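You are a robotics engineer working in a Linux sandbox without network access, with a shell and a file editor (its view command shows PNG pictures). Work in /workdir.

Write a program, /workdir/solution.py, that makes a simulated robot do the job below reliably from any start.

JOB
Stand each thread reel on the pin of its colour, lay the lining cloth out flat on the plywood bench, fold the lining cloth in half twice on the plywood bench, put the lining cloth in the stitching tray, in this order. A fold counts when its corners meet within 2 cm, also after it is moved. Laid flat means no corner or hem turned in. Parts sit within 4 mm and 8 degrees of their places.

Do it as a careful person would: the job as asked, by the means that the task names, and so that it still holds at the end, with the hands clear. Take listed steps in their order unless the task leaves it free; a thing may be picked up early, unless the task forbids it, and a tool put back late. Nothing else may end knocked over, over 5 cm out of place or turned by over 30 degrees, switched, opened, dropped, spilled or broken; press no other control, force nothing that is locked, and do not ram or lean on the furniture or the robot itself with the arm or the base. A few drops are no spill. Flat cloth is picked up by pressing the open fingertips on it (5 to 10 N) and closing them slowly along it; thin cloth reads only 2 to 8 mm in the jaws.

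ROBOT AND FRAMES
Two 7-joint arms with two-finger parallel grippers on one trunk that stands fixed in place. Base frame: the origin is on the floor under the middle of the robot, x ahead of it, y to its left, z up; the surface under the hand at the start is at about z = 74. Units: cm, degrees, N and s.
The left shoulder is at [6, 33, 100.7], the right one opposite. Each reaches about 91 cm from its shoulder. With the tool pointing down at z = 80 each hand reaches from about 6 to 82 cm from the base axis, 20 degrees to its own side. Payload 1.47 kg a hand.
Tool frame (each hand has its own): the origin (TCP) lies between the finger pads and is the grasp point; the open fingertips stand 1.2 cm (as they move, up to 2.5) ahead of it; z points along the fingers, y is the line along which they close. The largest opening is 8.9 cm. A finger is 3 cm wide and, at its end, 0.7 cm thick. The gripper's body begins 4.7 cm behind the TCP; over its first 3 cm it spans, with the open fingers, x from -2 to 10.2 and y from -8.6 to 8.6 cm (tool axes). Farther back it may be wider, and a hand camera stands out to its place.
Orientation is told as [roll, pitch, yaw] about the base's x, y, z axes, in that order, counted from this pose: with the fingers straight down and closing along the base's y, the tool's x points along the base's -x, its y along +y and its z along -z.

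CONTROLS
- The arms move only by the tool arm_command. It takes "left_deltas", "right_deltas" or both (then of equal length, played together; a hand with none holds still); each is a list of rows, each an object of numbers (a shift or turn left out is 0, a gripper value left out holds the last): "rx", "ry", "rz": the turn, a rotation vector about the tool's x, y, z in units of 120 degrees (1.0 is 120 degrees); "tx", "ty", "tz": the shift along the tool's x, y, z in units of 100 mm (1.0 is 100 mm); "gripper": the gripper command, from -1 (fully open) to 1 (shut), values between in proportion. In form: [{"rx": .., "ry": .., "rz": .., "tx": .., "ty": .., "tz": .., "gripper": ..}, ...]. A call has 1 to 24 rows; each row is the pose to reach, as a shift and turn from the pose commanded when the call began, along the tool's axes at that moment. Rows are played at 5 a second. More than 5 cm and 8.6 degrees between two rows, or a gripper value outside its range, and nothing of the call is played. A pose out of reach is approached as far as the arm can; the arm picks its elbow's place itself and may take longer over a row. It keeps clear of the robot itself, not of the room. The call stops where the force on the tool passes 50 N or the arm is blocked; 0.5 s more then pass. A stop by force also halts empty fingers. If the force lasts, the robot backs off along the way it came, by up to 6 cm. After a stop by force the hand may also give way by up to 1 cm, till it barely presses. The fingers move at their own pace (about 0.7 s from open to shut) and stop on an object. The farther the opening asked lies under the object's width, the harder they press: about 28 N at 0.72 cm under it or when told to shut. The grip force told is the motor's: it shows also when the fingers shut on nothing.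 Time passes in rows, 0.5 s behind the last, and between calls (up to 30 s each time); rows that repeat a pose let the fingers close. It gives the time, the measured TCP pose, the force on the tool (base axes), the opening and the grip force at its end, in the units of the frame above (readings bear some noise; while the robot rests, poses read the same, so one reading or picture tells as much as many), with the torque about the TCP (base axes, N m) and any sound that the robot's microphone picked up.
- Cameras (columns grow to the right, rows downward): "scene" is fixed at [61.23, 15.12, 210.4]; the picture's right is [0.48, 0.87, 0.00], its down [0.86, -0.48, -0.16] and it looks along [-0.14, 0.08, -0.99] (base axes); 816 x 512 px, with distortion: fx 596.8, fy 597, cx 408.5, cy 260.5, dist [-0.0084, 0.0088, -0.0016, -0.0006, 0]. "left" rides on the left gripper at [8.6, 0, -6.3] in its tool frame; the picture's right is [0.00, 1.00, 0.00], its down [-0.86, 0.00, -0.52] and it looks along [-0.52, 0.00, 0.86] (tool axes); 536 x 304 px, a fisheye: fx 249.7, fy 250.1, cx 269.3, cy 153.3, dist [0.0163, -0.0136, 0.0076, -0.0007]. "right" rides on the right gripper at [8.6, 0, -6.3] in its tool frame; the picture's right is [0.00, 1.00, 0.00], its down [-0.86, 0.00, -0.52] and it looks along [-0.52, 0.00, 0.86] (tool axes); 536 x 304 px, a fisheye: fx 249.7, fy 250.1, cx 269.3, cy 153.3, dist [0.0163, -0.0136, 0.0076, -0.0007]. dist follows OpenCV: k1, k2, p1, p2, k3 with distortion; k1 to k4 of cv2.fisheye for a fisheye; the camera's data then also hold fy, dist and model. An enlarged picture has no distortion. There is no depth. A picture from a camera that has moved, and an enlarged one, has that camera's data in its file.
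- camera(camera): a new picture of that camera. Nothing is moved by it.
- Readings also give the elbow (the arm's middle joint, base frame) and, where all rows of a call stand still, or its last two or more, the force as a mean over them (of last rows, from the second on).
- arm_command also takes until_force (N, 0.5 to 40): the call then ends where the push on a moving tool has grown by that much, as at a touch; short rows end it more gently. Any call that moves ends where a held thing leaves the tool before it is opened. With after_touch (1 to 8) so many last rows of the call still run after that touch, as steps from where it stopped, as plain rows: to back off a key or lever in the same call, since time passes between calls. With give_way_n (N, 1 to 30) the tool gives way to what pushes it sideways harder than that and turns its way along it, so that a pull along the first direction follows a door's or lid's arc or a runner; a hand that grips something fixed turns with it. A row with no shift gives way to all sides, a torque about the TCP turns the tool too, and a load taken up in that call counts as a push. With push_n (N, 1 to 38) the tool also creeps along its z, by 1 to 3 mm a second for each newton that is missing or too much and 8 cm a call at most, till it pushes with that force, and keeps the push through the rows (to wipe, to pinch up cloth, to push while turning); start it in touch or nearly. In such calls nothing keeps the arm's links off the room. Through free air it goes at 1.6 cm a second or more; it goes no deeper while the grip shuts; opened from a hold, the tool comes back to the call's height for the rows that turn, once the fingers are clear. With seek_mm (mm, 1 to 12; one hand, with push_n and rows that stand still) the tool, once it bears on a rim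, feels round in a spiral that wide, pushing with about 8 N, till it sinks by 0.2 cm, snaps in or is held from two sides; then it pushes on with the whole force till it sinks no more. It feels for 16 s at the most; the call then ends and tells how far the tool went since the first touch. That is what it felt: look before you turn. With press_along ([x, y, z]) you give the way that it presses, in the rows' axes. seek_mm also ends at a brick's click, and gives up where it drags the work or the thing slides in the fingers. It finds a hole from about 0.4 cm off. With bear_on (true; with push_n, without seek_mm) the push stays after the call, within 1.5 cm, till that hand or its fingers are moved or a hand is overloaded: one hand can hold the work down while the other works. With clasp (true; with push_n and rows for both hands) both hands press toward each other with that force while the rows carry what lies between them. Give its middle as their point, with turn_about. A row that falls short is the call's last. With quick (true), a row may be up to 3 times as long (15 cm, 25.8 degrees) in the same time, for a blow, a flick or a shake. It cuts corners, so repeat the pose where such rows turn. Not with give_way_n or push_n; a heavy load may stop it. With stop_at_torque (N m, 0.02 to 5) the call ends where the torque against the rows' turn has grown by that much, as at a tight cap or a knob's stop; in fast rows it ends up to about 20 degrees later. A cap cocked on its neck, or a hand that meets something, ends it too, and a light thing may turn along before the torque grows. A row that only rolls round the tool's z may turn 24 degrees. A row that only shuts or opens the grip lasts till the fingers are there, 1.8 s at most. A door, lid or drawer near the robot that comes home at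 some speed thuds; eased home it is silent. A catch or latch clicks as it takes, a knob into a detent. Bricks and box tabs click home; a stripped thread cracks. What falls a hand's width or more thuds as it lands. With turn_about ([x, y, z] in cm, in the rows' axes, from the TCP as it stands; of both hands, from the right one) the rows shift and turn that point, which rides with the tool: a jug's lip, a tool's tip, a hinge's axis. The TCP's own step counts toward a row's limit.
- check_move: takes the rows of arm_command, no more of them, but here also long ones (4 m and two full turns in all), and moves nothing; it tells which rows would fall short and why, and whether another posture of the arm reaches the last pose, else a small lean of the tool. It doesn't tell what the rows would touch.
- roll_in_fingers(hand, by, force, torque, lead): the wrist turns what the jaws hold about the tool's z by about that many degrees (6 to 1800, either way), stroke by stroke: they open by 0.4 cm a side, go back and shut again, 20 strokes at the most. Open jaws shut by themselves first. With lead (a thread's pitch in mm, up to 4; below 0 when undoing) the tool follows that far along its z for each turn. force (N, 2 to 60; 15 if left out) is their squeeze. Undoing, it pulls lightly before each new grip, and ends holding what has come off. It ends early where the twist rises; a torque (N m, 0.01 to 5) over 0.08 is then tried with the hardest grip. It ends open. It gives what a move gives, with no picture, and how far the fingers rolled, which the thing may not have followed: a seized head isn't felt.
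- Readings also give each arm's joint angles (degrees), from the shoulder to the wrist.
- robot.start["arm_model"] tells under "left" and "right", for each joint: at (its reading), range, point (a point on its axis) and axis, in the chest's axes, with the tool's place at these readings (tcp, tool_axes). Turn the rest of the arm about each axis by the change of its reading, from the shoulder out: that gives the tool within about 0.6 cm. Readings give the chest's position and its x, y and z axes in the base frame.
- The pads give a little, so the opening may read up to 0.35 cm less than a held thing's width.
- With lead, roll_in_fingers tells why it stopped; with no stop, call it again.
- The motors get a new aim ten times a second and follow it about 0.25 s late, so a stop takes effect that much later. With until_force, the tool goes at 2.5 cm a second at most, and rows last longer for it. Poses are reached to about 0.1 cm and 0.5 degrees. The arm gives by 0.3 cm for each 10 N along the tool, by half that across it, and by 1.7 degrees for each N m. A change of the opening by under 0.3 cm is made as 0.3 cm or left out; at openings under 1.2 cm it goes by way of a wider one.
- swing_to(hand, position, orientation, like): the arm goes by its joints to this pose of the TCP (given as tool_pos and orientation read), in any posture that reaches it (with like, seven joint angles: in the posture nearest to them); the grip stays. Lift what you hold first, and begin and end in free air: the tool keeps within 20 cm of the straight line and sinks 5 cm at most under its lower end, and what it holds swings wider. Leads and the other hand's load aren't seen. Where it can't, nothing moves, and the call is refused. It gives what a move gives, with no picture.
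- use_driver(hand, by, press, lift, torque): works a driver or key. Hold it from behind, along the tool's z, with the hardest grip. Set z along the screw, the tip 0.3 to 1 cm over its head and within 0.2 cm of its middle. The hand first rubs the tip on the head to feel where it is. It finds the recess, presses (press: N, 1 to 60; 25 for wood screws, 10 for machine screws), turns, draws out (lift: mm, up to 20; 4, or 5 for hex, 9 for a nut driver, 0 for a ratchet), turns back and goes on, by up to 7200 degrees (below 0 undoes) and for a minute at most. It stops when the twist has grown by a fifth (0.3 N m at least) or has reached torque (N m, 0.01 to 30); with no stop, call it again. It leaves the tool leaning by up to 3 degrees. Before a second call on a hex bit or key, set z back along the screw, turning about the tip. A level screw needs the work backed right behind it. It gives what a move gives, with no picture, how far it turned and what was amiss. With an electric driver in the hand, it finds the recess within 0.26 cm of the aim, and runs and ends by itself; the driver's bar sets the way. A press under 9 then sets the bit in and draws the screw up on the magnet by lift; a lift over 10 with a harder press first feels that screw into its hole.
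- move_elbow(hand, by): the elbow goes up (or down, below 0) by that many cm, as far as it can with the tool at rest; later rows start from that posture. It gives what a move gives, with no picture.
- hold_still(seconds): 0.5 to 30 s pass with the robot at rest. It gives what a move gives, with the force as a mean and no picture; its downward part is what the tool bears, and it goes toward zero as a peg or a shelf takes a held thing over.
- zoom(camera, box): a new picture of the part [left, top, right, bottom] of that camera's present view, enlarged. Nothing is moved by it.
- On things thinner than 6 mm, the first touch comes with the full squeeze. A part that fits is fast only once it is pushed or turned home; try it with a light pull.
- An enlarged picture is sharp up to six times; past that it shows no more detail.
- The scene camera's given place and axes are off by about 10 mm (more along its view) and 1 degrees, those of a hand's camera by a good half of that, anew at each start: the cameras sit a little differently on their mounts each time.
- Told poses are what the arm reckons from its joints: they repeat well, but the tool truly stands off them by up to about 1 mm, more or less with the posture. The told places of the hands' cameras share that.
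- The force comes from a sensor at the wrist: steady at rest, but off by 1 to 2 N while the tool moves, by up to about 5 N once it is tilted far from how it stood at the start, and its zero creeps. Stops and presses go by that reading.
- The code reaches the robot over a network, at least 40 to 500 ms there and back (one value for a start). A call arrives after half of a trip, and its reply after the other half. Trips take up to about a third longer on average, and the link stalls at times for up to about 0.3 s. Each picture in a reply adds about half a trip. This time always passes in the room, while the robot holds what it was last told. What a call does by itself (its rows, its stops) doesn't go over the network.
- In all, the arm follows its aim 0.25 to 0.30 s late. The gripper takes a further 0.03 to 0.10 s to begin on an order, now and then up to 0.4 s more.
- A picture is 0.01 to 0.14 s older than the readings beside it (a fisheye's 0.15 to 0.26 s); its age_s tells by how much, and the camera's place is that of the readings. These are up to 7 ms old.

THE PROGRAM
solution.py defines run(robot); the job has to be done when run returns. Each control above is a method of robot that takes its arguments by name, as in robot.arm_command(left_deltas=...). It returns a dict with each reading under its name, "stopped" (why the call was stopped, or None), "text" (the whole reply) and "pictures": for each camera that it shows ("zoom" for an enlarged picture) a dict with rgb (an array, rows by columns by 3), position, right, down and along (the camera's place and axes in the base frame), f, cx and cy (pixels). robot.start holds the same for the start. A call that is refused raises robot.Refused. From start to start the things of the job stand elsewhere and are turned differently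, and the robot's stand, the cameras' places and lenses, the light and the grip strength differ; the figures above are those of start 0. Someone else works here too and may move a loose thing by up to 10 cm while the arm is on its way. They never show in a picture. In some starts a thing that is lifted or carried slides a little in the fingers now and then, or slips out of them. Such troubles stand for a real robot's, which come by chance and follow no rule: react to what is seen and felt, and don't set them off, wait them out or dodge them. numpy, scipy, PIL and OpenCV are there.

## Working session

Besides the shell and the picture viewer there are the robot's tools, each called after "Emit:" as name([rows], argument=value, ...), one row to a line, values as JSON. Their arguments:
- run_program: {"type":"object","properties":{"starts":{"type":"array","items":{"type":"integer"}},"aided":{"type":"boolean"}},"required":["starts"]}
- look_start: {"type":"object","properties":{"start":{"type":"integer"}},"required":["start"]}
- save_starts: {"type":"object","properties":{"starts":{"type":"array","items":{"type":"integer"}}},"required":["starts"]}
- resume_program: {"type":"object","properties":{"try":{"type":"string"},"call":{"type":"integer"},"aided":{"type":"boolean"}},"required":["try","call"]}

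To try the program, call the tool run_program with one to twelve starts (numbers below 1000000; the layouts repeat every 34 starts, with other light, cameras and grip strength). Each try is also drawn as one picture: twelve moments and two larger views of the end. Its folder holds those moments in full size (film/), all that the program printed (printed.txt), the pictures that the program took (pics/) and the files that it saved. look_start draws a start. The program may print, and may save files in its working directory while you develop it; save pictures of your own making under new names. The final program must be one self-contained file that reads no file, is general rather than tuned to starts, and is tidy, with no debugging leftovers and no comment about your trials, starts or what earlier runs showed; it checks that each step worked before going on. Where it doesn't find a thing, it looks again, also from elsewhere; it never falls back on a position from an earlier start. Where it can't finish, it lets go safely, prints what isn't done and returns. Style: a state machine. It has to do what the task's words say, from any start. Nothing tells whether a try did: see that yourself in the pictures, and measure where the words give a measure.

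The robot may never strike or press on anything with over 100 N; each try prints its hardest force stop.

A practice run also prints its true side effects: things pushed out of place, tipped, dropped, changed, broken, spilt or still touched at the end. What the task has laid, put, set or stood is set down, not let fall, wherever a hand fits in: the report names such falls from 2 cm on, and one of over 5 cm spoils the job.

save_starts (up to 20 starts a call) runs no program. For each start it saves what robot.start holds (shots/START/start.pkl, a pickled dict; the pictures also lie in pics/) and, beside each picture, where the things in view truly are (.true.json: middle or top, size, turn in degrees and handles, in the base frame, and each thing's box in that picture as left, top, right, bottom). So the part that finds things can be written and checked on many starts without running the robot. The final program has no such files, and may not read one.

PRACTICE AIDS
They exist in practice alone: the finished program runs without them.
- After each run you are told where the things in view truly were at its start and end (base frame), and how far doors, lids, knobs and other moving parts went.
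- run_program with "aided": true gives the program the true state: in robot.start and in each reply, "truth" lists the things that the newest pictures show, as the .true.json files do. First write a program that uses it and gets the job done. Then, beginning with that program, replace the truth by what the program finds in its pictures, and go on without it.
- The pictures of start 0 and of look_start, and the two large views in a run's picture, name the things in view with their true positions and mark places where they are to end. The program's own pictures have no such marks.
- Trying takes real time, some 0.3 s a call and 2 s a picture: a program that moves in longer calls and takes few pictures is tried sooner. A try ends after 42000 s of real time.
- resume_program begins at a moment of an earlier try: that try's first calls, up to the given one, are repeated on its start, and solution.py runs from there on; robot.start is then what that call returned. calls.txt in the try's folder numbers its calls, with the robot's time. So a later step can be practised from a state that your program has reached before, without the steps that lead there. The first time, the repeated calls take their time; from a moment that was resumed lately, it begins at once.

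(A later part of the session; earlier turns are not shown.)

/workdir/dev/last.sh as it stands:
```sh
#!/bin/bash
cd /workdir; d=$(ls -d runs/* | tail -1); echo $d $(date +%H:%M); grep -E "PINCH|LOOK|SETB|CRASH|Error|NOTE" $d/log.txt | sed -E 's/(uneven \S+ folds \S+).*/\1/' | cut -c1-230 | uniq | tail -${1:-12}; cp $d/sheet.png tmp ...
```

Emit:
run_program(starts=[1,3,5,8,11,13,15,20,25,26,30,32], aided=true)

```text
start 1: the program ran to its end; ended at 780 s after 339 calls; force stops 0; side effects: lining is still touched; picture: runs/104_start1/film.png
truly, at the start (base frame, cm): stitching tray middle [49.8, -31.4, 76.7], turned 142.0 degrees; thread reel middle [60.0, 44.4, 76.8], turned 102.0 degrees; thread reel middle [37.0, 21.7, 76.8], turned 14.0 degrees; thread reel middle [39.5, 40.7, 77.7], turned -90.0 degrees; thread reel middle [45.7, 40.7, 77.7], turned -90.0 degrees; thread reel middle [28.6, 26.9, 76.8], turned -53.0 degrees; lining cloth middle [42.3, 7.8, 76.5], its own corners [[47.6, 14.5, 75.9], [52.7, 5.0, 77.3], [40.4, -3.3, 74.1], [28.0, 16.1, 74.1]], 26% lying open; plywood bench top [59.5, 0.7, 74.0], turned -90.0 degrees; stitching tray top [51.9, -28.6, 74.5], turned 142.0 degrees; reel board middle [39.5, 40.7, 74.4], turned -90.0 degrees
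truly, at the end (base frame, cm): stitching tray middle [50.0, -31.6, 76.7], turned 141.0 degrees; thread reel middle [60.0, 44.4, 76.8], turned 102.0 degrees; thread reel middle [58.1, 50.9, 76.8], turned -38.0 degrees; thread reel middle [39.5, 40.7, 77.7], turned -90.0 degrees; thread reel middle [45.7, 40.7, 77.7], turned -90.0 degrees; thread reel middle [52.0, 51.0, 76.8], turned -32.0 degrees; lining cloth middle [38.4, 15.4, 74.4], its own corners [[20.5, -3.9, 76.6], [18.8, 31.6, 76.3], [59.1, 34.9, 74.1], [58.5, -0.5, 74.1]], 93% lying open; plywood bench top [59.5, 0.7, 74.0], turned -90.0 degrees; stitching tray top [52.2, -28.9, 74.5], turned 141.0 degrees; reel board middle [39.5, 40.7, 74.4], turned -90.0 degrees
WATCHDOG

start 3: the program ran to its end; ended at 802 s after 352 calls; force stops 0; side effects: lining is still touched; picture: runs/104_start3/film.png
truly, at the start (base frame, cm): stitching tray middle [56.2, -29.0, 76.7], turned 22.0 degrees; thread reel middle [29.5, 23.7, 76.8], turned 135.0 degrees; thread reel middle [64.6, 22.4, 76.8], turned -96.0 degrees; thread reel middle [39.1, 39.3, 77.7], turned -90.0 degrees; thread reel middle [45.3, 39.3, 77.7], turned -90.0 degrees; thread reel middle [36.3, 47.6, 76.8], turned -124.0 degrees; lining cloth middle [44.7, 10.7, 76.1], its own corners [[48.8, 16.4, 74.1], [55.4, 6.2, 74.1], [41.4, 0.8, 74.4], [31.6, 22.2, 74.1]], 30% lying open; plywood bench top [59.5, 0.7, 74.0], turned -90.0 degrees; stitching tray top [57.5, -32.2, 74.5], turned 22.0 degrees; reel board middle [39.1, 39.3, 74.4], turned -90.0 degrees
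truly, at the end (base frame, cm): stitching tray middle [56.2, -29.0, 76.7], turned 22.0 degrees; thread reel middle [58.2, 49.1, 76.8], turned 39.0 degrees; thread reel middle [52.1, 49.0, 76.8], turned -66.0 degrees; thread reel middle [39.1, 39.3, 77.7], turned -90.0 degrees; thread reel middle [45.3, 39.3, 77.7], turned -90.0 degrees; thread reel middle [36.3, 47.6, 76.8], turned -124.0 degrees; lining cloth middle [29.8, 10.8, 74.2], its own corners [[21.1, -10.9, 74.1], [21.5, -10.2, 74.4], [23.5, 32.2, 74.4], [22.8, 32.4, 74.1]], 47% lying open; plywood bench top [59.5, 0.7, 74.0], turned -90.0 degrees; stitching tray top [57.5, -32.2, 74.5], turned 22.0 degrees; reel board middle [39.1, 39.3, 74.4], turned -90.0 degrees
WATCHDOG

start 5: the program ran to its end; ended at 757 s after 300 calls; force stops 0; side effects: lining is still touched; picture: runs/104_start5/film.png
truly, at the start (base frame, cm): stitching tray middle [68.5, -28.2, 76.7], turned 44.0 degrees; thread reel middle [35.5, 30.8, 76.8], turned 74.0 degrees; thread reel middle [36.1, 47.2, 76.8], turned -54.0 degrees; thread reel middle [39.4, 39.8, 77.7], turned -88.0 degrees; thread reel middle [45.6, 40.0, 77.7], turned -88.0 degrees; thread reel middle [61.4, 52.7, 76.8], turned -126.0 degrees; lining cloth middle [45.8, 9.6, 76.3], its own corners [[49.3, 15.0, 74.0], [56.6, 4.3, 74.1], [45.1, 0.0, 74.1], [36.5, 19.4, 74.1]], 27% lying open; plywood bench top [59.5, 0.7, 74.0], turned -90.0 degrees; stitching tray top [70.9, -30.7, 74.5], turned 44.0 degrees; reel board middle [39.4, 39.8, 74.4], turned -88.0 degrees
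truly, at the end (base frame, cm): stitching tray middle [68.5, -28.2, 76.7], turned 44.0 degrees; thread reel middle [45.9, 50.4, 76.8], turned 100.0 degrees; thread reel middle [36.1, 47.2, 76.8], turned -54.0 degrees; thread reel middle [39.4, 39.8, 77.7], turned -88.0 degrees; thread reel middle [45.6, 40.0, 77.7], turned -88.0 degrees; thread reel middle [61.4, 52.7, 76.8], turned -126.0 degrees; lining cloth middle [29.8, 0.5, 74.2], its own corners [[21.3, -21.5, 74.5], [21.1, -20.4, 74.4], [21.5, 22.2, 74.3], [21.2, 22.2, 74.3]], 51% lying open; plywood bench top [59.5, 0.7, 74.0], turned -90.0 degrees; stitching tray top [70.9, -30.7, 74.5], turned 44.0 degrees; reel board middle [39.4, 39.8, 74.4], turned -88.0 degrees
WATCHDOG

start 8: the program ran to its end; ended at 594 s after 251 calls; force stops 0; side effects: none; picture: runs/104_start8/film.png
truly, at the start (base frame, cm): stitching tray middle [59.8, -32.6, 76.7], turned -125.0 degrees; thread reel middle [41.4, 47.6, 76.8], turned -71.0 degrees; thread reel middle [68.2, 15.0, 76.8], turned 15.0 degrees; thread reel middle [42.5, 35.6, 77.7], turned -91.0 degrees; thread reel middle [48.7, 35.5, 77.7], turned -91.0 degrees; thread reel middle [40.8, 23.7, 76.8], turned -116.0 degrees; lining cloth middle [51.1, 9.0, 76.2], its own corners [[56.4, 12.8, 74.1], [58.7, 4.1, 77.6], [45.3, -1.8, 74.1], [41.4, 20.6, 74.1]], 25% lying open; plywood bench top [64.5, -4.3, 74.0], turned -90.0 degrees; stitching tray top [56.9, -30.6, 74.5], turned -125.0 degrees; reel board middle [42.5, 35.6, 74.4], turned -91.0 degrees
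truly, at the end (base frame, cm): stitching tray middle [59.8, -32.6, 76.7], turned -125.0 degrees; thread reel middle [41.4, 47.6, 76.8], turned -71.0 degrees; thread reel middle [64.1, 45.5, 76.8], turned 43.0 degrees; thread reel middle [42.5, 35.6, 77.7], turned -91.0 degrees; thread reel middle [48.7, 35.5, 77.7], turned -91.0 degrees; thread reel middle [58.0, 45.5, 76.8], turned -56.0 degrees; lining cloth middle [57.8, -29.8, 74.8], its own corners [[71.3, -29.2, 74.8], [71.2, -29.1, 74.8], [70.9, -29.4, 75.0], [71.6, -29.1, 74.7]], 26% lying open; plywood bench top [64.5, -4.3, 74.0], turned -90.0 degrees; stitching tray top [56.9, -30.6, 74.5], turned -125.0 degrees; reel board middle [42.5, 35.6, 74.4], turned -91.0 degrees
WATCHDOG

start 11: the program ran to its end; ended at 834 s after 327 calls; force stops 0; side effects: none; picture: runs/104_start11/film.png
truly, at the start (base frame, cm): stitching tray middle [53.1, -27.9, 76.7], turned -147.0 degrees; thread reel middle [45.3, 28.4, 76.8], turned 161.0 degrees; thread reel middle [70.3, 36.6, 76.8], turned -82.0 degrees; thread reel middle [38.6, 42.3, 77.7], turned -91.0 degrees; thread reel middle [44.8, 42.2, 77.7], turned -91.0 degrees; thread reel middle [38.7, 26.2, 76.8], turned -64.0 degrees; lining cloth middle [47.5, 8.3, 76.1], its own corners [[52.2, 13.2, 74.1], [58.3, 3.0, 74.1], [42.3, -0.6, 74.1], [34.3, 18.5, 74.1]], 30% lying open; plywood bench top [59.5, 0.7, 74.0], turned -90.0 degrees; stitching tray top [51.2, -25.0, 74.5], turned -147.0 degrees; reel board middle [38.6, 42.3, 74.4], turned -91.0 degrees
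truly, at the end (base frame, cm): stitching tray middle [53.1, -27.9, 76.7], turned -147.0 degrees; thread reel middle [46.0, 52.5, 76.8], turned 178.0 degrees; thread reel middle [58.1, 52.6, 76.8], turned -65.0 degrees; thread reel middle [38.6, 42.3, 77.7], turned -91.0 degrees; thread reel middle [44.8, 42.2, 77.7], turned -91.0 degrees; thread reel middle [52.0, 52.5, 76.8], turned -31.0 degrees; lining cloth middle [38.2, 15.7, 74.0], its own corners [[18.3, 34.8, 71.8], [19.2, 1.4, 73.8], [59.3, -3.4, 74.3], [58.0, 31.7, 75.6]], 96% lying open; plywood bench top [59.5, 0.7, 74.0], turned -90.0 degrees; stitching tray top [51.2, -25.0, 74.5], turned -147.0 degrees; reel board middle [38.6, 42.3, 74.4], turned -91.0 degrees
WATCHDOG

start 13: the program ran to its end; ended at 715 s after 314 calls; force stops 0; side effects: lining is still touched; picture: runs/104_start13/film.png
truly, at the start (base frame, cm): stitching tray middle [56.1, -23.8, 76.7], turned -84.0 degrees; thread reel middle [45.4, 55.4, 76.8], turned -98.0 degrees; thread reel middle [53.4, 29.1, 76.8], turned -127.0 degrees; thread reel middle [46.7, 44.2, 77.7], turned -91.0 degrees; thread reel middle [52.9, 44.1, 77.7], turned -91.0 degrees; thread reel middle [33.0, 28.0, 76.8], turned 43.0 degrees; lining cloth middle [50.4, 11.6, 76.1], its own corners [[56.4, 17.8, 74.1], [61.0, 7.3, 74.1], [47.2, 0.1, 74.1], [38.3, 22.3, 74.1]], 28% lying open; plywood bench top [64.5, 5.7, 74.0], turned -90.0 degrees; stitching tray top [52.7, -24.1, 74.5], turned -84.0 degrees; reel board middle [46.7, 44.2, 74.4], turned -91.0 degrees
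truly, at the end (base frame, cm): stitching tray middle [56.1, -23.8, 76.7], turned -84.0 degrees; thread reel middle [45.4, 55.4, 76.8], turned -98.0 degrees; thread reel middle [58.3, 53.9, 76.8], turned -98.0 degrees; thread reel middle [46.7, 44.2, 77.7], turned -91.0 degrees; thread reel middle [52.9, 44.1, 77.7], turned -91.0 degrees; thread reel middle [52.1, 54.0, 76.8], turned 80.0 degrees; lining cloth middle [61.9, 17.9, 76.9], its own corners [[49.9, 20.4, 74.3], [66.1, 3.2, 78.4], [67.1, 2.8, 79.4], [48.7, 19.5, 74.1]], 18% lying open; plywood bench top [64.5, 5.7, 74.0], turned -90.0 degrees; stitching tray top [52.7, -24.1, 74.5], turned -84.0 degrees; reel board middle [46.7, 44.2, 74.4], turned -91.0 degrees
WATCHDOG

start 15: the program ran to its end; ended at 786 s after 345 calls; force stops 0; side effects: lining is still touched; picture: runs/104_start15/film.png
truly, at the start (base frame, cm): stitching tray middle [50.8, -33.0, 76.7], turned -87.0 degrees; thread reel middle [32.4, 17.8, 76.8], turned 32.0 degrees; thread reel middle [46.3, 15.1, 76.8], turned -138.0 degrees; thread reel middle [38.5, 31.4, 77.7], turned -89.0 degrees; thread reel middle [44.6, 31.6, 77.7], turned -89.0 degrees; thread reel middle [25.2, 23.5, 76.8], turned -121.0 degrees; lining cloth middle [45.4, -3.4, 76.1], its own corners [[51.3, 2.8, 74.1], [56.0, -7.7, 74.1], [42.2, -14.9, 74.1], [33.3, 7.3, 74.1]], 28% lying open; plywood bench top [59.5, -9.3, 74.0], turned -90.0 degrees; stitching tray top [47.3, -33.2, 74.5], turned -87.0 degrees; reel board middle [38.4, 31.4, 74.4], turned -89.0 degrees
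truly, at the end (base frame, cm): stitching tray middle [50.8, -33.0, 76.7], turned -87.0 degrees; thread reel middle [64.3, 41.2, 76.8], turned 145.0 degrees; thread reel middle [57.9, 41.0, 76.8], turned -105.0 degrees; thread reel middle [38.5, 31.4, 77.7], turned -89.0 degrees; thread reel middle [44.6, 31.6, 77.7], turned -89.0 degrees; thread reel middle [52.0, 41.4, 76.8], turned 81.0 degrees; lining cloth middle [41.2, 0.8, 74.4], its own corners [[65.6, 5.5, 74.6], [53.8, -18.8, 75.6], [28.5, -10.8, 74.1], [30.0, 19.4, 74.5]], 72% lying open; plywood bench top [59.5, -9.3, 74.0], turned -90.0 degrees; stitching tray top [47.3, -33.2, 74.5], turned -87.0 degrees; reel board middle [38.4, 31.4, 74.4], turned -89.0 degrees
WATCHDOG

start 20: the program ran to its end; ended at 870 s after 333 calls; force stops 0; side effects: lining is still touched; picture: runs/104_start20/film.png
truly, at the start (base frame, cm): stitching tray middle [53.5, -31.5, 76.7], turned -107.0 degrees; thread reel middle [48.2, 25.4, 76.8], turned 66.0 degrees; thread reel middle [65.4, 40.9, 76.8], turned 28.0 degrees; thread reel middle [46.1, 39.0, 77.7], turned -103.0 degrees; thread reel middle [52.1, 37.6, 77.7], turned -103.0 degrees; thread reel middle [55.7, 26.3, 76.8], turned 60.0 degrees; lining cloth middle [50.4, 6.6, 76.1], its own corners [[56.4, 12.8, 74.1], [61.0, 2.3, 74.1], [47.2, -4.9, 74.1], [38.3, 17.3, 74.1]], 28% lying open; plywood bench top [64.5, 0.7, 74.0], turned -90.0 degrees; stitching tray top [50.1, -30.4, 74.5], turned -107.0 degrees; reel board middle [46.1, 39.0, 74.4], turned -103.0 degrees
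truly, at the end (base frame, cm): stitching tray middle [53.5, -31.5, 76.7], turned -107.0 degrees; thread reel middle [57.7, 49.3, 76.8], turned 93.0 degrees; thread reel middle [65.4, 40.9, 76.8], turned 28.0 degrees; thread reel middle [46.1, 39.0, 77.7], turned -103.0 degrees; thread reel middle [52.1, 37.6, 77.7], turned -103.0 degrees; thread reel middle [52.0, 49.7, 76.8], turned 88.0 degrees; lining cloth middle [50.9, 10.2, 74.2], its own corners [[31.4, 29.2, 74.1], [31.8, -8.1, 74.9], [70.5, -8.7, 74.5], [70.3, 28.9, 74.1]], 91% lying open; plywood bench top [64.5, 0.7, 74.0], turned -90.0 degrees; stitching tray top [50.1, -30.4, 74.5], turned -107.0 degrees; reel board middle [46.1, 39.0, 74.4], turned -103.0 degrees
WATCHDOG

start 25: the program ran to its end; ended at 785 s after 313 calls; force stops 0; side effects: lining is still touched; picture: runs/104_start25/film.png
truly, at the start (base frame, cm): stitching tray middle [61.5, -39.6, 76.7], turned -100.0 degrees; thread reel middle [65.5, 43.1, 76.8], turned -119.0 degrees; thread reel middle [56.0, 47.1, 76.8], turned -56.0 degrees; thread reel middle [42.3, 35.7, 77.7], turned -94.0 degrees; thread reel middle [48.4, 35.2, 77.7], turned -94.0 degrees; thread reel middle [35.4, 23.5, 76.8], turned 75.0 degrees; lining cloth middle [44.4, 5.8, 76.2], its own corners [[48.8, 7.6, 74.1], [51.1, -2.8, 77.3], [35.4, -4.2, 74.1], [36.7, 20.6, 74.1]], 28% lying open; plywood bench top [59.5, -4.3, 74.0], turned -90.0 degrees; stitching tray top [58.1, -39.0, 74.5], turned -100.0 degrees; reel board middle [42.3, 35.7, 74.4], turned -94.0 degrees
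truly, at the end (base frame, cm): stitching tray middle [61.5, -39.6, 76.7], turned -100.0 degrees; thread reel middle [65.5, 43.1, 76.8], turned -119.0 degrees; thread reel middle [56.0, 47.1, 76.8], turned -56.0 degrees; thread reel middle [42.3, 35.7, 77.7], turned -94.0 degrees; thread reel middle [48.4, 35.2, 77.7], turned -94.0 degrees; thread reel middle [45.8, 45.9, 76.8], turned 157.0 degrees; lining cloth middle [30.9, 10.1, 74.2], its own corners [[20.6, 18.7, 74.9], [20.8, 18.6, 74.1], [20.6, 19.1, 74.1], [20.9, 19.3, 74.2]], 26% lying open; plywood bench top [59.5, -4.3, 74.0], turned -90.0 degrees; stitching tray top [58.1, -39.0, 74.5], turned -100.0 degrees; reel board middle [42.3, 35.7, 74.4], turned -94.0 degrees
WATCHDOG

start 26: the program ran to its end; ended at 884 s after 341 calls; force stops 0; side effects: lining is still touched; picture: runs/104_start26/film.png
truly, at the start (base frame, cm): stitching tray middle [57.5, -25.7, 76.7], turned -38.0 degrees; thread reel middle [32.2, 38.8, 76.8], turned -60.0 degrees; thread reel middle [36.2, 30.4, 76.8], turned 110.0 degrees; thread reel middle [43.5, 45.7, 77.7], turned -104.0 degrees; thread reel middle [49.5, 44.2, 77.7], turned -104.0 degrees; thread reel middle [69.9, 27.4, 76.8], turned 164.0 degrees; lining cloth middle [50.4, 11.7, 76.1], its own corners [[56.3, 17.8, 74.1], [61.0, 7.3, 74.1], [47.2, 0.1, 74.1], [38.3, 22.3, 74.1]], 28% lying open; plywood bench top [64.5, 5.7, 74.0], turned -90.0 degrees; stitching tray top [55.4, -28.4, 74.5], turned -38.0 degrees; reel board middle [43.5, 45.7, 74.4], turned -104.0 degrees
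truly, at the end (base frame, cm): stitching tray middle [57.5, -25.7, 76.7], turned -38.0 degrees; thread reel middle [45.7, 55.8, 76.8], turned -56.0 degrees; thread reel middle [57.9, 55.9, 76.8], turned 122.0 degrees; thread reel middle [43.5, 45.7, 77.7], turned -104.0 degrees; thread reel middle [49.5, 44.2, 77.7], turned -104.0 degrees; thread reel middle [51.9, 56.0, 76.8], turned 178.0 degrees; lining cloth middle [31.6, 5.6, 74.3], its own corners [[23.7, 16.7, 73.8], [24.7, 15.9, 75.6], [25.5, 16.3, 75.4], [24.4, 16.2, 74.0]], 23% lying open; plywood bench top [64.5, 5.7, 74.0], turned -90.0 degrees; stitching tray top [55.4, -28.4, 74.5], turned -38.0 degrees; reel board middle [43.5, 45.7, 74.4], turned -104.0 degrees
WATCHDOG

start 30: the program ran to its end; ended at 668 s after 294 calls; force stops 0; side effects: lining is still touched; picture: runs/104_start30/film.png
truly, at the start (base frame, cm): stitching tray middle [54.4, -21.7, 76.7], turned 174.0 degrees; thread reel middle [24.0, 47.5, 77.7], turned 20.0 degrees; thread reel middle [39.7, 29.6, 76.8], turned 126.0 degrees; thread reel middle [38.3, 45.4, 77.7], turned -88.0 degrees; thread reel middle [44.5, 45.7, 77.7], turned -88.0 degrees; thread reel middle [64.7, 39.3, 76.8], turned -76.0 degrees; lining cloth middle [45.4, 11.6, 76.1], its own corners [[51.4, 17.8, 74.1], [56.0, 7.3, 74.1], [42.2, 0.1, 74.1], [33.3, 22.3, 74.1]], 28% lying open; plywood bench top [59.5, 5.7, 74.0], turned -90.0 degrees; stitching tray top [54.7, -18.2, 74.5], turned 174.0 degrees; reel board middle [38.3, 45.4, 74.4], turned -88.0 degrees
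truly, at the end (base frame, cm): stitching tray middle [54.4, -21.7, 76.7], turned 174.0 degrees; thread reel middle [24.0, 47.5, 77.7], turned 20.0 degrees; thread reel middle [58.1, 55.5, 76.8], turned 146.0 degrees; thread reel middle [38.2, 45.4, 77.7], turned -88.0 degrees; thread reel middle [44.4, 45.7, 77.7], turned -88.0 degrees; thread reel middle [52.0, 55.4, 76.8], turned -55.0 degrees; lining cloth middle [57.4, 18.2, 104.9], its own corners [[58.1, 0.8, 89.3], [56.3, 4.0, 121.0], [57.1, 36.8, 123.5], [55.3, 35.9, 86.7]], 15% lying open; plywood bench top [59.5, 5.7, 74.0], turned -90.0 degrees; stitching tray top [54.7, -18.2, 74.5], turned 174.0 degrees
WATCHDOG

start 32: the program ran to its end; ended at 738 s after 299 calls; force stops 0; side effects: lining is still touched; picture: runs/104_start32/film.png
truly, at the start (base frame, cm): stitching tray middle [53.0, -10.6, 76.7], turned 7.0 degrees; thread reel middle [38.1, 61.0, 76.8], turned -121.0 degrees; thread reel middle [36.0, 69.9, 76.8], turned 132.0 degrees; thread reel middle [47.3, 54.0, 77.7], turned -86.0 degrees; thread reel middle [53.5, 54.4, 77.7], turned -86.0 degrees; thread reel middle [64.6, 64.7, 76.8], turned -42.0 degrees; lining cloth middle [45.6, 24.1, 76.3], its own corners [[49.5, 28.9, 74.1], [55.7, 19.3, 74.1], [38.7, 12.8, 74.1], [34.6, 36.5, 74.1]], 29% lying open; plywood bench top [64.5, 15.7, 74.0], turned -90.0 degrees; stitching tray top [53.5, -14.0, 74.5], turned 7.0 degrees; reel board middle [47.3, 54.0, 74.4], turned -86.0 degrees
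truly, at the end (base frame, cm): stitching tray middle [53.0, -10.6, 76.7], turned 7.0 degrees; thread reel middle [38.1, 61.0, 76.8], turned -121.0 degrees; thread reel middle [36.0, 69.9, 76.8], turned 132.0 degrees; thread reel middle [47.3, 54.5, 77.7], turned -88.0 degrees; thread reel middle [53.5, 54.7, 77.7], turned -88.0 degrees; thread reel middle [64.6, 64.7, 76.8], turned -42.0 degrees; lining cloth middle [54.7, 30.9, 74.3], its own corners [[68.6, 38.1, 75.9], [36.1, 44.5, 74.7], [40.9, 14.2, 75.7], [72.1, 17.2, 75.6]], 76% lying open; plywood bench top [64.5, 15.7, 74.0], turned -90.0 degrees; stitching tray top [53.5, -14.0, 74.5], turned 7.0 degrees; reel board middle [47.3, 54.5, 74.4], turned -88.0 degrees
WATCHDOG
```

```bash
cd /workdir; python dev/seq.py 104; cat dev/lk.py | head -40
```

```text
1 [#54 386] L [#73 1575 m0.9] pat [#108 1578 m0.7] F1 w0.18 w0.18 [#125 797 m0.8 S0.9] F2 w0.55 [#139 406 m0.5 S10.5] pe [#151 410 m0.6 S11.4] L [#169 586] L [#188 602] L [#210 632] L [#229 1257] L [#250 1416 m4.2] B [#262 1547 m3.8] L [#282 1518 m3.1] B [#295 1608 m1.8] pat [#326 1612 m1.6] L
3 [#42 464] L [#60 1509 m2.3] L [#80 1601 m1.6] pat [#118 1603 m1.6] L [#136 1526 m2.8] B [#150 1618 m1.3] pat [#175 1618 m0.9] F1 w0.2 w0.2 [#192 810 m1.5 S1.2] L [#210 658] L [#228 808 m0.9 S1.5] L [#247 800 m1.2 S3.9] L [#265 1519 m3.6] L [#284 1505 m3.6] B [#295 1546 m2.4] L [#313 1630 m0.7] pat [#330 1632 m0.8] F1 w0.2 w0.2 [#346 815 m1.0 S0.7] F2 w0.29
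5 [#32 407] L [#53 743] L [#73 1183] L [#94 1469 m3.9] B [#105 1527 m2.6] L [#124 1518 m4.1] B [#137 1623 m0.5] pat [#162 1626 m0.4] F1 w0.19 w0.19 [#179 813 m1.5 S0.9] L [#197 869] L [#216 884] L [#234 1501 m3.0] L [#255 1539 m1.9] B [#266 1615 m0.8] pat [#291 1617 m0.6] F1 w0.19 w0.19
8 [#44 375] L [#62 1209] L [#82 1475 m2.6] B [#94 1584 m2.6] L [#119 1510 m3.2] B [#132 1620 m0.5] pat [#171 1619 m0.5] F1 w0.24 w0.24 [#187 823 m0.6 S0.6] F2 w0.39 [#200 413 m0.5 S1.6] pe [#212 415 m0.4 S0.9] P [#221 406 m0.5 S1.0] P T w0.33 [#240 405 m0.3 S0.7] pt DONE
11 [#54 469] L [#74 1545 m2.6] L [#94 1601 m1.1] pat [#127 1607 m1.0] L [#147 1559 m1.6] B [#161 1611 m1.0] pat [#193 1611 m0.9] F1 w0.19 w0.19 [#210 820 m0.9 S2.0] F2 w0.41 [#223 411 m0.5 S3.1] pe [#235 412 m0.6 S2.9] P [#244 383 m1.1 S2.9] P [#253 335 m3.3 S3.2] L [#267 500] L [#286 827] L [#306 1467 m2.8] L [#326 1530 m2.4] B
13 [#42 429] L [#61 1544 m1.8] pat [#100 1565 m1.0] F1 w0.2 w0.2 [#117 808 m0.4 S0.9] F2 w0.35 [#130 398 m0.9 S9.6] pe [#144 399 m0.9 S10.3] L [#163 594] L [#182 1598 m0.6] pat [#221 1601 m0.5] F1 w0.2 w0.2 [#238 818 m0.9 S0.6] F2 w0.44 [#251 411 m0.7 S0.7] pe [#265 412 m0.7 S0.5] P [#275 393 m0.7 S0.5] P [#284 338 m3.3 S0.7] Li !stopped in row 9 (left hand): th rec La [#301 314] L
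15 [#56 427] L [#74 1437 m4.5] L [#93 1584 m1.3] B [#107 1602 m0.8] pat [#143 1601 m0.8] F1 w0.2 w0.2 [#159 805 m1.4 S1.0] L [#178 967] L [#196 1526 m3.7] L [#215 1563 m1.3] B [#227 1614 m0.5] pat [#265 1614 m0.4] F1 w0.2 w0.16 [#281 802 m1.5 S0.9] L [#300 478] L [#319 846] L [#337 1214] Li
20 [#50 429] L [#69 1533 m2.5] L [#90 1540 m2.9] B [#101 1612 m1.0] pat [#140 1614 m0.8] F1 w0.21 w0.21 [#156 816 m0.9 S0.6] F2 w0.29 [#168 786 m2.5 S1.2] L [#185 777 m3.7 S6.3] L [#203 635] L [#223 1389 m4.5] L [#242 1476 m4.2] B [#254 1484 m3.5] L [#273 1574 m1.4] B [#287 1619 m0.7] pat [#326 1623 m0.5] F1 w0.21 w0.21
25 [#34 426] L [#52 1580 m1.6] pat [#89 1589 m0.4] F1 w0.22 w0.22 [#106 817 m1.2 S1.3] F2 w0.4 [#120 416 m0.6 S0.8] pe [#132 418 m0.8 S0.8] P [#141 358 m3.3 S1.6] L [#159 468 m4.6 S25.6] L [#179 982] L [#197 1349] B [#208 1423] L [#227 1499 m4.2] B [#239 1624 m0.6] pat [#276 1625 m0.7] F1 w0.22 w0.22 [#293 817 m1.0 S0.8] F2 w0.4 [#306 416 m0.7 S1.1] pe
26 [#58 430] L [#78 1455 m4.2] L [#98 1620 m0.6] pat [#129 1627 m0.6] F1 w0.2 w0.2 [#145 826 m1.6 S2.6] L [#163 927 m3.9 S7.4] Li !stopped in row 4 (left hand): th rec [#181 825 m4.4 S9.0] L [#201 1440 m4.9] L [#221 1628 m0.4] pat [#257 1632 m0.5] F1 w0.2 w0.2 [#274 819 m0.9 S0.5] F2 w0.23 [#288 789 m1.3 S0.9] F2 w0.35 [#301 412 m0.8 S2.2] pe [#313 412 m0.7 S2.2] P [#323 394 m0.6 S2.5] P [#335 347 m3.8 S2.4] Li
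30 [#58 436] L [#82 1464 m3.2] L [#102 1579 m0.9] pat [#134 1591 m0.8] F1 w0.2 w0.2 [#151 813 m0.5 S0.8] F2 w0.4 [#164 409 m0.3 S10.2] pe [#176 412 m0.5 S1.2] P [#185 359 m2.7 S1.6] L [#205 565] L [#224 600] L [#244 498] L [#266 533] L [#285 673] Li
32 [#23 443] L [#43 1208] L [#63 1550 m2.8] B [#77 1593 m1.4] pat [#109 1599 m0.3] F1 w0.18 w0.18 [#128 811 m0.4 S0.2] F2 w0.41 [#141 411 m0.5 S1.1] pe [#155 412 m0.5 S1.0] P [#165 406 m0.4 S0.9] P [#174 370 m2.8 S0.9] L [#188 435] L [#208 735] L [#232 1229] L [#257 1275] L [#277 1168] B [#291 1313] Li
"""lk.py NNN start#n ... : pictures of looks"""
from lib import *
from PIL import Image
args=[a for a in sys.argv[2:] if '=' not in a]; kw=dict(a.split('=') for a in sys.argv[2:] if '=' in a)
S=int(kw.get('size',330)); C=int(kw.get('cols',6)); ims=[]; VV={}
for a in args:
    st,n=a.split('#'); V=VV.get(st) or VV.setdefault(st,run_views(f'{sys.argv[1]}_start{st}'))
    n=max(k for k in V.ns if k<=int(n) and V.J[k]['control']=='zoom' and V.J[k]['args']['camera']=='scene'); v=V[n]
    g=Grid((15,-70),(105,70),.5); P=g.points(74.2); P=P[largest_patch(cloth_share(v.tones_at(P))>.5)][:,:2]
    c=(P.min(0)+P.max(0))/2; h=(P.max(0)-P.min(0)).max()/2+2
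    g=Grid(c-h,c+h,2*h/S); px=np.nan_to_num(v.pixels(g.points(74.2)),nan=-5).astype(np.float32)
    im=cv2.remap(v.rgb,px,None,cv2.INTER_LINEAR)[:S,:S].copy()
    for t in V.J[n].get('truth',[]):
        if t['name']=='lining cloth':
            for p in t['own_corners']: cv2.circle(im,tuple(((np.array(p[:2])-g.low)/g.cell).astype(int)[::-1].tolist()),3,(0,255,255),1)
    im=np.ascontiguousarray(im[::-1,::-1]); cv2.putText(im,a,(S//2-30,S//2),0,.5,(255,255,255),1); ims.append(im)
while len(ims)%C: ims.append(ims[0]*0)
Image.fromarray(np.vstack([np.hstack(ims[i:i+C]) for i in range(0,len(ims),C)])).save('/workdir/tmp/a.png')
```

```bash
cd /workdir/dev; python lk.py 104 11#235 11#244 11#253 13#265 13#275 13#284 25#132 25#141 26#313 26#323 26#335 30#176 30#185 32#155 32#165 32#174 8#212 8#221 size=280 cols=6
```

```text
(no output)
```

View /workdir/tmp/a.png

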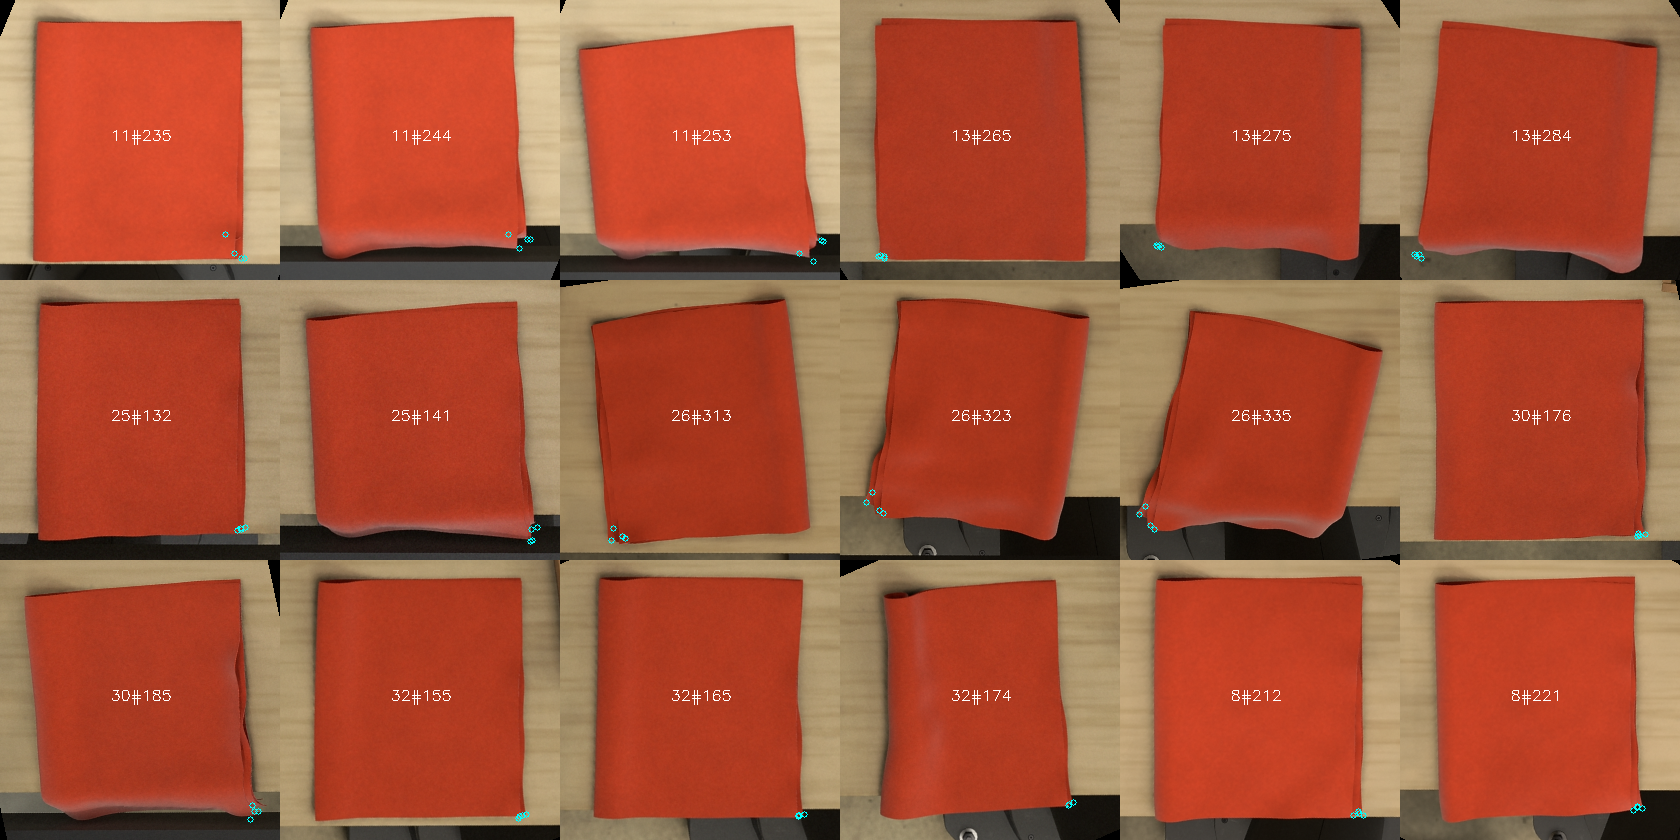

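```bash
cd /workdir; for s in 11 13 25 26 30 32 8; do echo "== $s $(grep PLACE runs/104_start$s/log.txt | tail -1 | cut -c1-20)"; awk '/STATE push_to_edge/{f=1} /STATE lift_cloth|STATE put_in/{f=0} /LOOK/{last=$0; if(f)print} /STATE push_to_edge/{if(!p){print last;p=1}} f&&/arm_c/{print}' runs/104_start$s/log.txt | sed -E 's/\[[0-9.]+s real[^]]*\]//; s/ T\[.*//; s/folds.*stuck . //' | grep -E "LOOK| 7[45]\.[0-9]+ *\] h" | cut -c1-220; done
```

```text
== 11 PLACE [ 19.5 -57.5] 
  LOOK #235 area 412 sides [19.12 21.55 18.54 21.71] uneven 0.3 (0.26, [[20.4, -5.4, 75.4], [20.0, -6.0, 74.1], [20.0, -6.3, 74.2], [22.1, -4.5, 75.1]])
  #239  arm_c  L [33.52 -8.4  75.57] h-89 l[ 0. -0.] w7.99 F[-0.6  0.9  3.3]
  #240  arm_c  L [30.47  2.53 75.54] h-89 l[ 0. -0.] w8.04 F[-0.1 -3.3  5.1]
  LOOK #244 area 383 sides [18.62 20.43 18.24 20.69] uneven 0.6 (0.25, [[17.4, 4.2, 73.5], [18.2, 3.5, 72.3], [18.2, 3.2, 72.4], [18.6, 5.2, 74.4]])
  #248  arm_c  L [30.21  1.88 75.55] h-86 l[-0. -0.] w7.99 F[-0.4  0.4  3.7]
  #249  arm_c  L [28.97  7.03 75.55] h-86 l[ 0. -0.] w8.04 F[-0.1 -2.9  4.5]
  LOOK #253 area 335 sides [18.61 19.25 18.22 16.77] uneven 0.4 (0.23, [[17.1, 7.8, 71.9], [18.9, 7.1, 70.9], [18.8, 6.9, 71.0], [17.8, 9.0, 73.2]])
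== 13 PLACE [ 24.5 -52.5] 
  LOOK #265 area 412 sides [19.08 21.74 18.43 21.79] uneven 0.7 (0.26, [[25.0, 30.2, 74.2], [25.1, 30.2, 74.1], [25.2, 30.6, 74.1], [25.1, 30.7, 74.2]])
  #269  arm_c  L [38.07 33.53 75.55] h-89 l[-0.  0.] w7.96 F[-0.8 -0.1  1.9]
  #270  arm_c  L [38.1  33.53 75.53] h-89 l[-0.  0.] w8.03 F[-1.7  0.1  5.1]
  #271  arm_c  L [34.95 18.11 75.47] h-89 l[-0.  0.] w8.07 F[-0.2  4.1  7.1]
  LOOK #275 area 393 sides [21.24 18.17 20.8  18.82] uneven 0.6 (0.25, [[22.5, 16.9, 72.9], [22.7, 17.1, 72.7], [22.7, 17.4, 72.8], [22.6, 17.3, 72.8]])
  #279  arm_c  L [35.03 19.4  75.53] h88 l[-0.  0.] w8.01 F[-1.1  0.4  3.3]
  #280  arm_c  L [33.94 14.05 75.52] h88 l[-0.  0.] w8.01 F[-0.1  2.4  4.2]
  LOOK #284 area 338 sides [17.65 18.16 18.63 18.6 ] uneven 0.4 (0.24, [[22.8, 13.7, 71.4], [23.1, 13.9, 71.2], [23.1, 14.3, 71.3], [23.0, 14.1, 71.3]])
== 25 PLACE [ 19.  -62.5] 
  LOOK #132 area 418 sides [19.34 21.51 18.63 22.06] uneven 0.4 (0.26, [[19.9, -14.8, 74.7], [19.7, -14.6, 74.1], [20.0, -15.3, 74.1], [19.8, -14.9, 74.6]])
  #136  arm_c  L [ 33.3  -17.4   75.58] h-89 l[ 0. -0.] w8.03 F[0.3 1.7 2.5]
  #137  arm_c  L [29.96 -6.42 75.55] h-89 l[-0. -0.] w8.06 F[ 0.4 -2.1  4.7]
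  LOOK #141 area 358 sides [18.85 20.29 18.17 17.94] uneven 0.6 (0.25, [[17.1, -5.4, 73.0], [18.2, -5.5, 72.0], [18.3, -6.0, 72.2], [17.2, -5.6, 73.0]])
== 26 PLACE [ 25.  -52.5] 
  LOOK #313 area 412 sides [19.17 22.23 18.58 21.1 ] uneven 0.5 (0.26, [[25.8, 35.1, 74.1], [26.2, 34.1, 75.6], [26.0, 33.8, 75.7], [27.0, 34.9, 74.1]])
  #317  arm_c  L [38.58 38.88 75.63] h-86 l[0. 0.] w8.03 F[-1.   2.3  4.1]
  #318  arm_c  L [35.1  19.37 75.57] h-86 l[0. 0.] w8.12 F[-0.9  4.6  7.4]
  LOOK #323 area 394 sides [21.85 18.17 20.98 18.31] uneven 0.6 (0.25, [[24.0, 21.9, 73.8], [23.3, 20.7, 75.1], [23.0, 20.3, 75.0], [25.0, 21.4, 74.1]])
  #328  arm_c  R [33.39 22.69 75.56] h81 l[0. 0.] w8.03 F[0.2 0.5 1.9]
  #329  arm_c  R [33.38 22.68 75.55] h81 l[0. 0.] w8.03 F[0.8 1.  2.5]
  #330  arm_c  R [32.72 15.4  75.51] h81 l[-0.  0.] w8.03 F[0.6 2.4 5.4]
  LOOK #335 area 347 sides [14.77 18.16 22.03 19.74] uneven 1.8 (0.24, [[23.8, 17.2, 73.6], [22.8, 16.1, 74.6], [22.4, 15.7, 74.3], [24.6, 16.6, 74.1]])
== 30 PLACE [ 19.5 -52.5] 
  LOOK #176 area 412 sides [18.8  21.36 19.   21.72] uneven 0.2 (0.27, [[20.4, 1.5, 75.3], [20.1, 1.6, 74.1], [20.2, 1.4, 74.3], [20.3, 0.9, 74.3]])
  #180  arm_c  L [34.17 -1.23 75.55] h90 l[ 0. -0.] w8.05 F[-0.4  0.1  3.3]
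  #181  arm_c  L [30.77  9.6  75.5 ] h90 l[ 0. -0.] w8.05 F[ 0.7 -3.9  5.3]
  LOOK #185 area 359 sides [18.14 19.59 18.66 18.83] uneven 1.1 (0.24, [[17.3, 10.6, 72.9], [18.5, 10.4, 71.9], [18.0, 10.2, 72.4], [18.0, 9.9, 72.5]])
== 32 PLACE [ 25.  -42.5] 
  LOOK #155 area 412 sides [19.07 21.56 18.58 21.67] uneven 0.3 (0.26, [[25.7, 11.2, 74.7], [25.5, 11.5, 74.1], [25.6, 11.4, 74.1], [25.8, 10.8, 74.7]])
  LOOK #165 area 406 sides [18.62 21.72 18.16 21.89] uneven 0.3 (0.26, [[24.2, 17.0, 74.8], [24.1, 17.0, 74.0], [24.2, 16.9, 74.1], [24.3, 16.5, 74.7]])
  #169  arm_c  L [37.25 37.19 75.89] h89 l[ 0. 16.] w8.03 F[-1.6 -0.1  4.3]
  #170  arm_c  L [35.48 29.41 75.92] h89 l[ 0. 16.] w8.03 F[0.  2.3 4. ]
  LOOK #174 area 370 sides [17.86 21.87 15.75 21.65] uneven 0.5 (0.24, [[23.9, 14.9, 74.8], [23.8, 15.0, 74.0], [23.9, 14.9, 74.1], [24.1, 14.5, 74.7]])
== 8 PLACE [ 25.  -62.5] 
  LOOK #212 area 415 sides [18.78 21.9  18.73 21.87] uneven 0.4 (0.26, [[25.1, -9.7, 74.2], [24.9, -9.8, 74.3], [24.7, -9.3, 74.3], [24.7, -10.2, 74.1]])
  #216  arm_c  L [ 37.78 -12.39  75.56] h90 l[0. 0.] w8.04 F[0.3 1.2 2.6]
  #217  arm_c  L [35.67 -3.29 75.53] h90 l[0. 0.] w8.04 F[ 0.2 -2.6  5. ]
  LOOK #221 area 406 sides [18.34 21.78 18.29 22.01] uneven 0.4 (0.26, [[23.1, -1.8, 73.6], [23.0, -1.8, 73.7], [22.7, -1.4, 73.7], [22.9, -2.3, 73.4]])
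```

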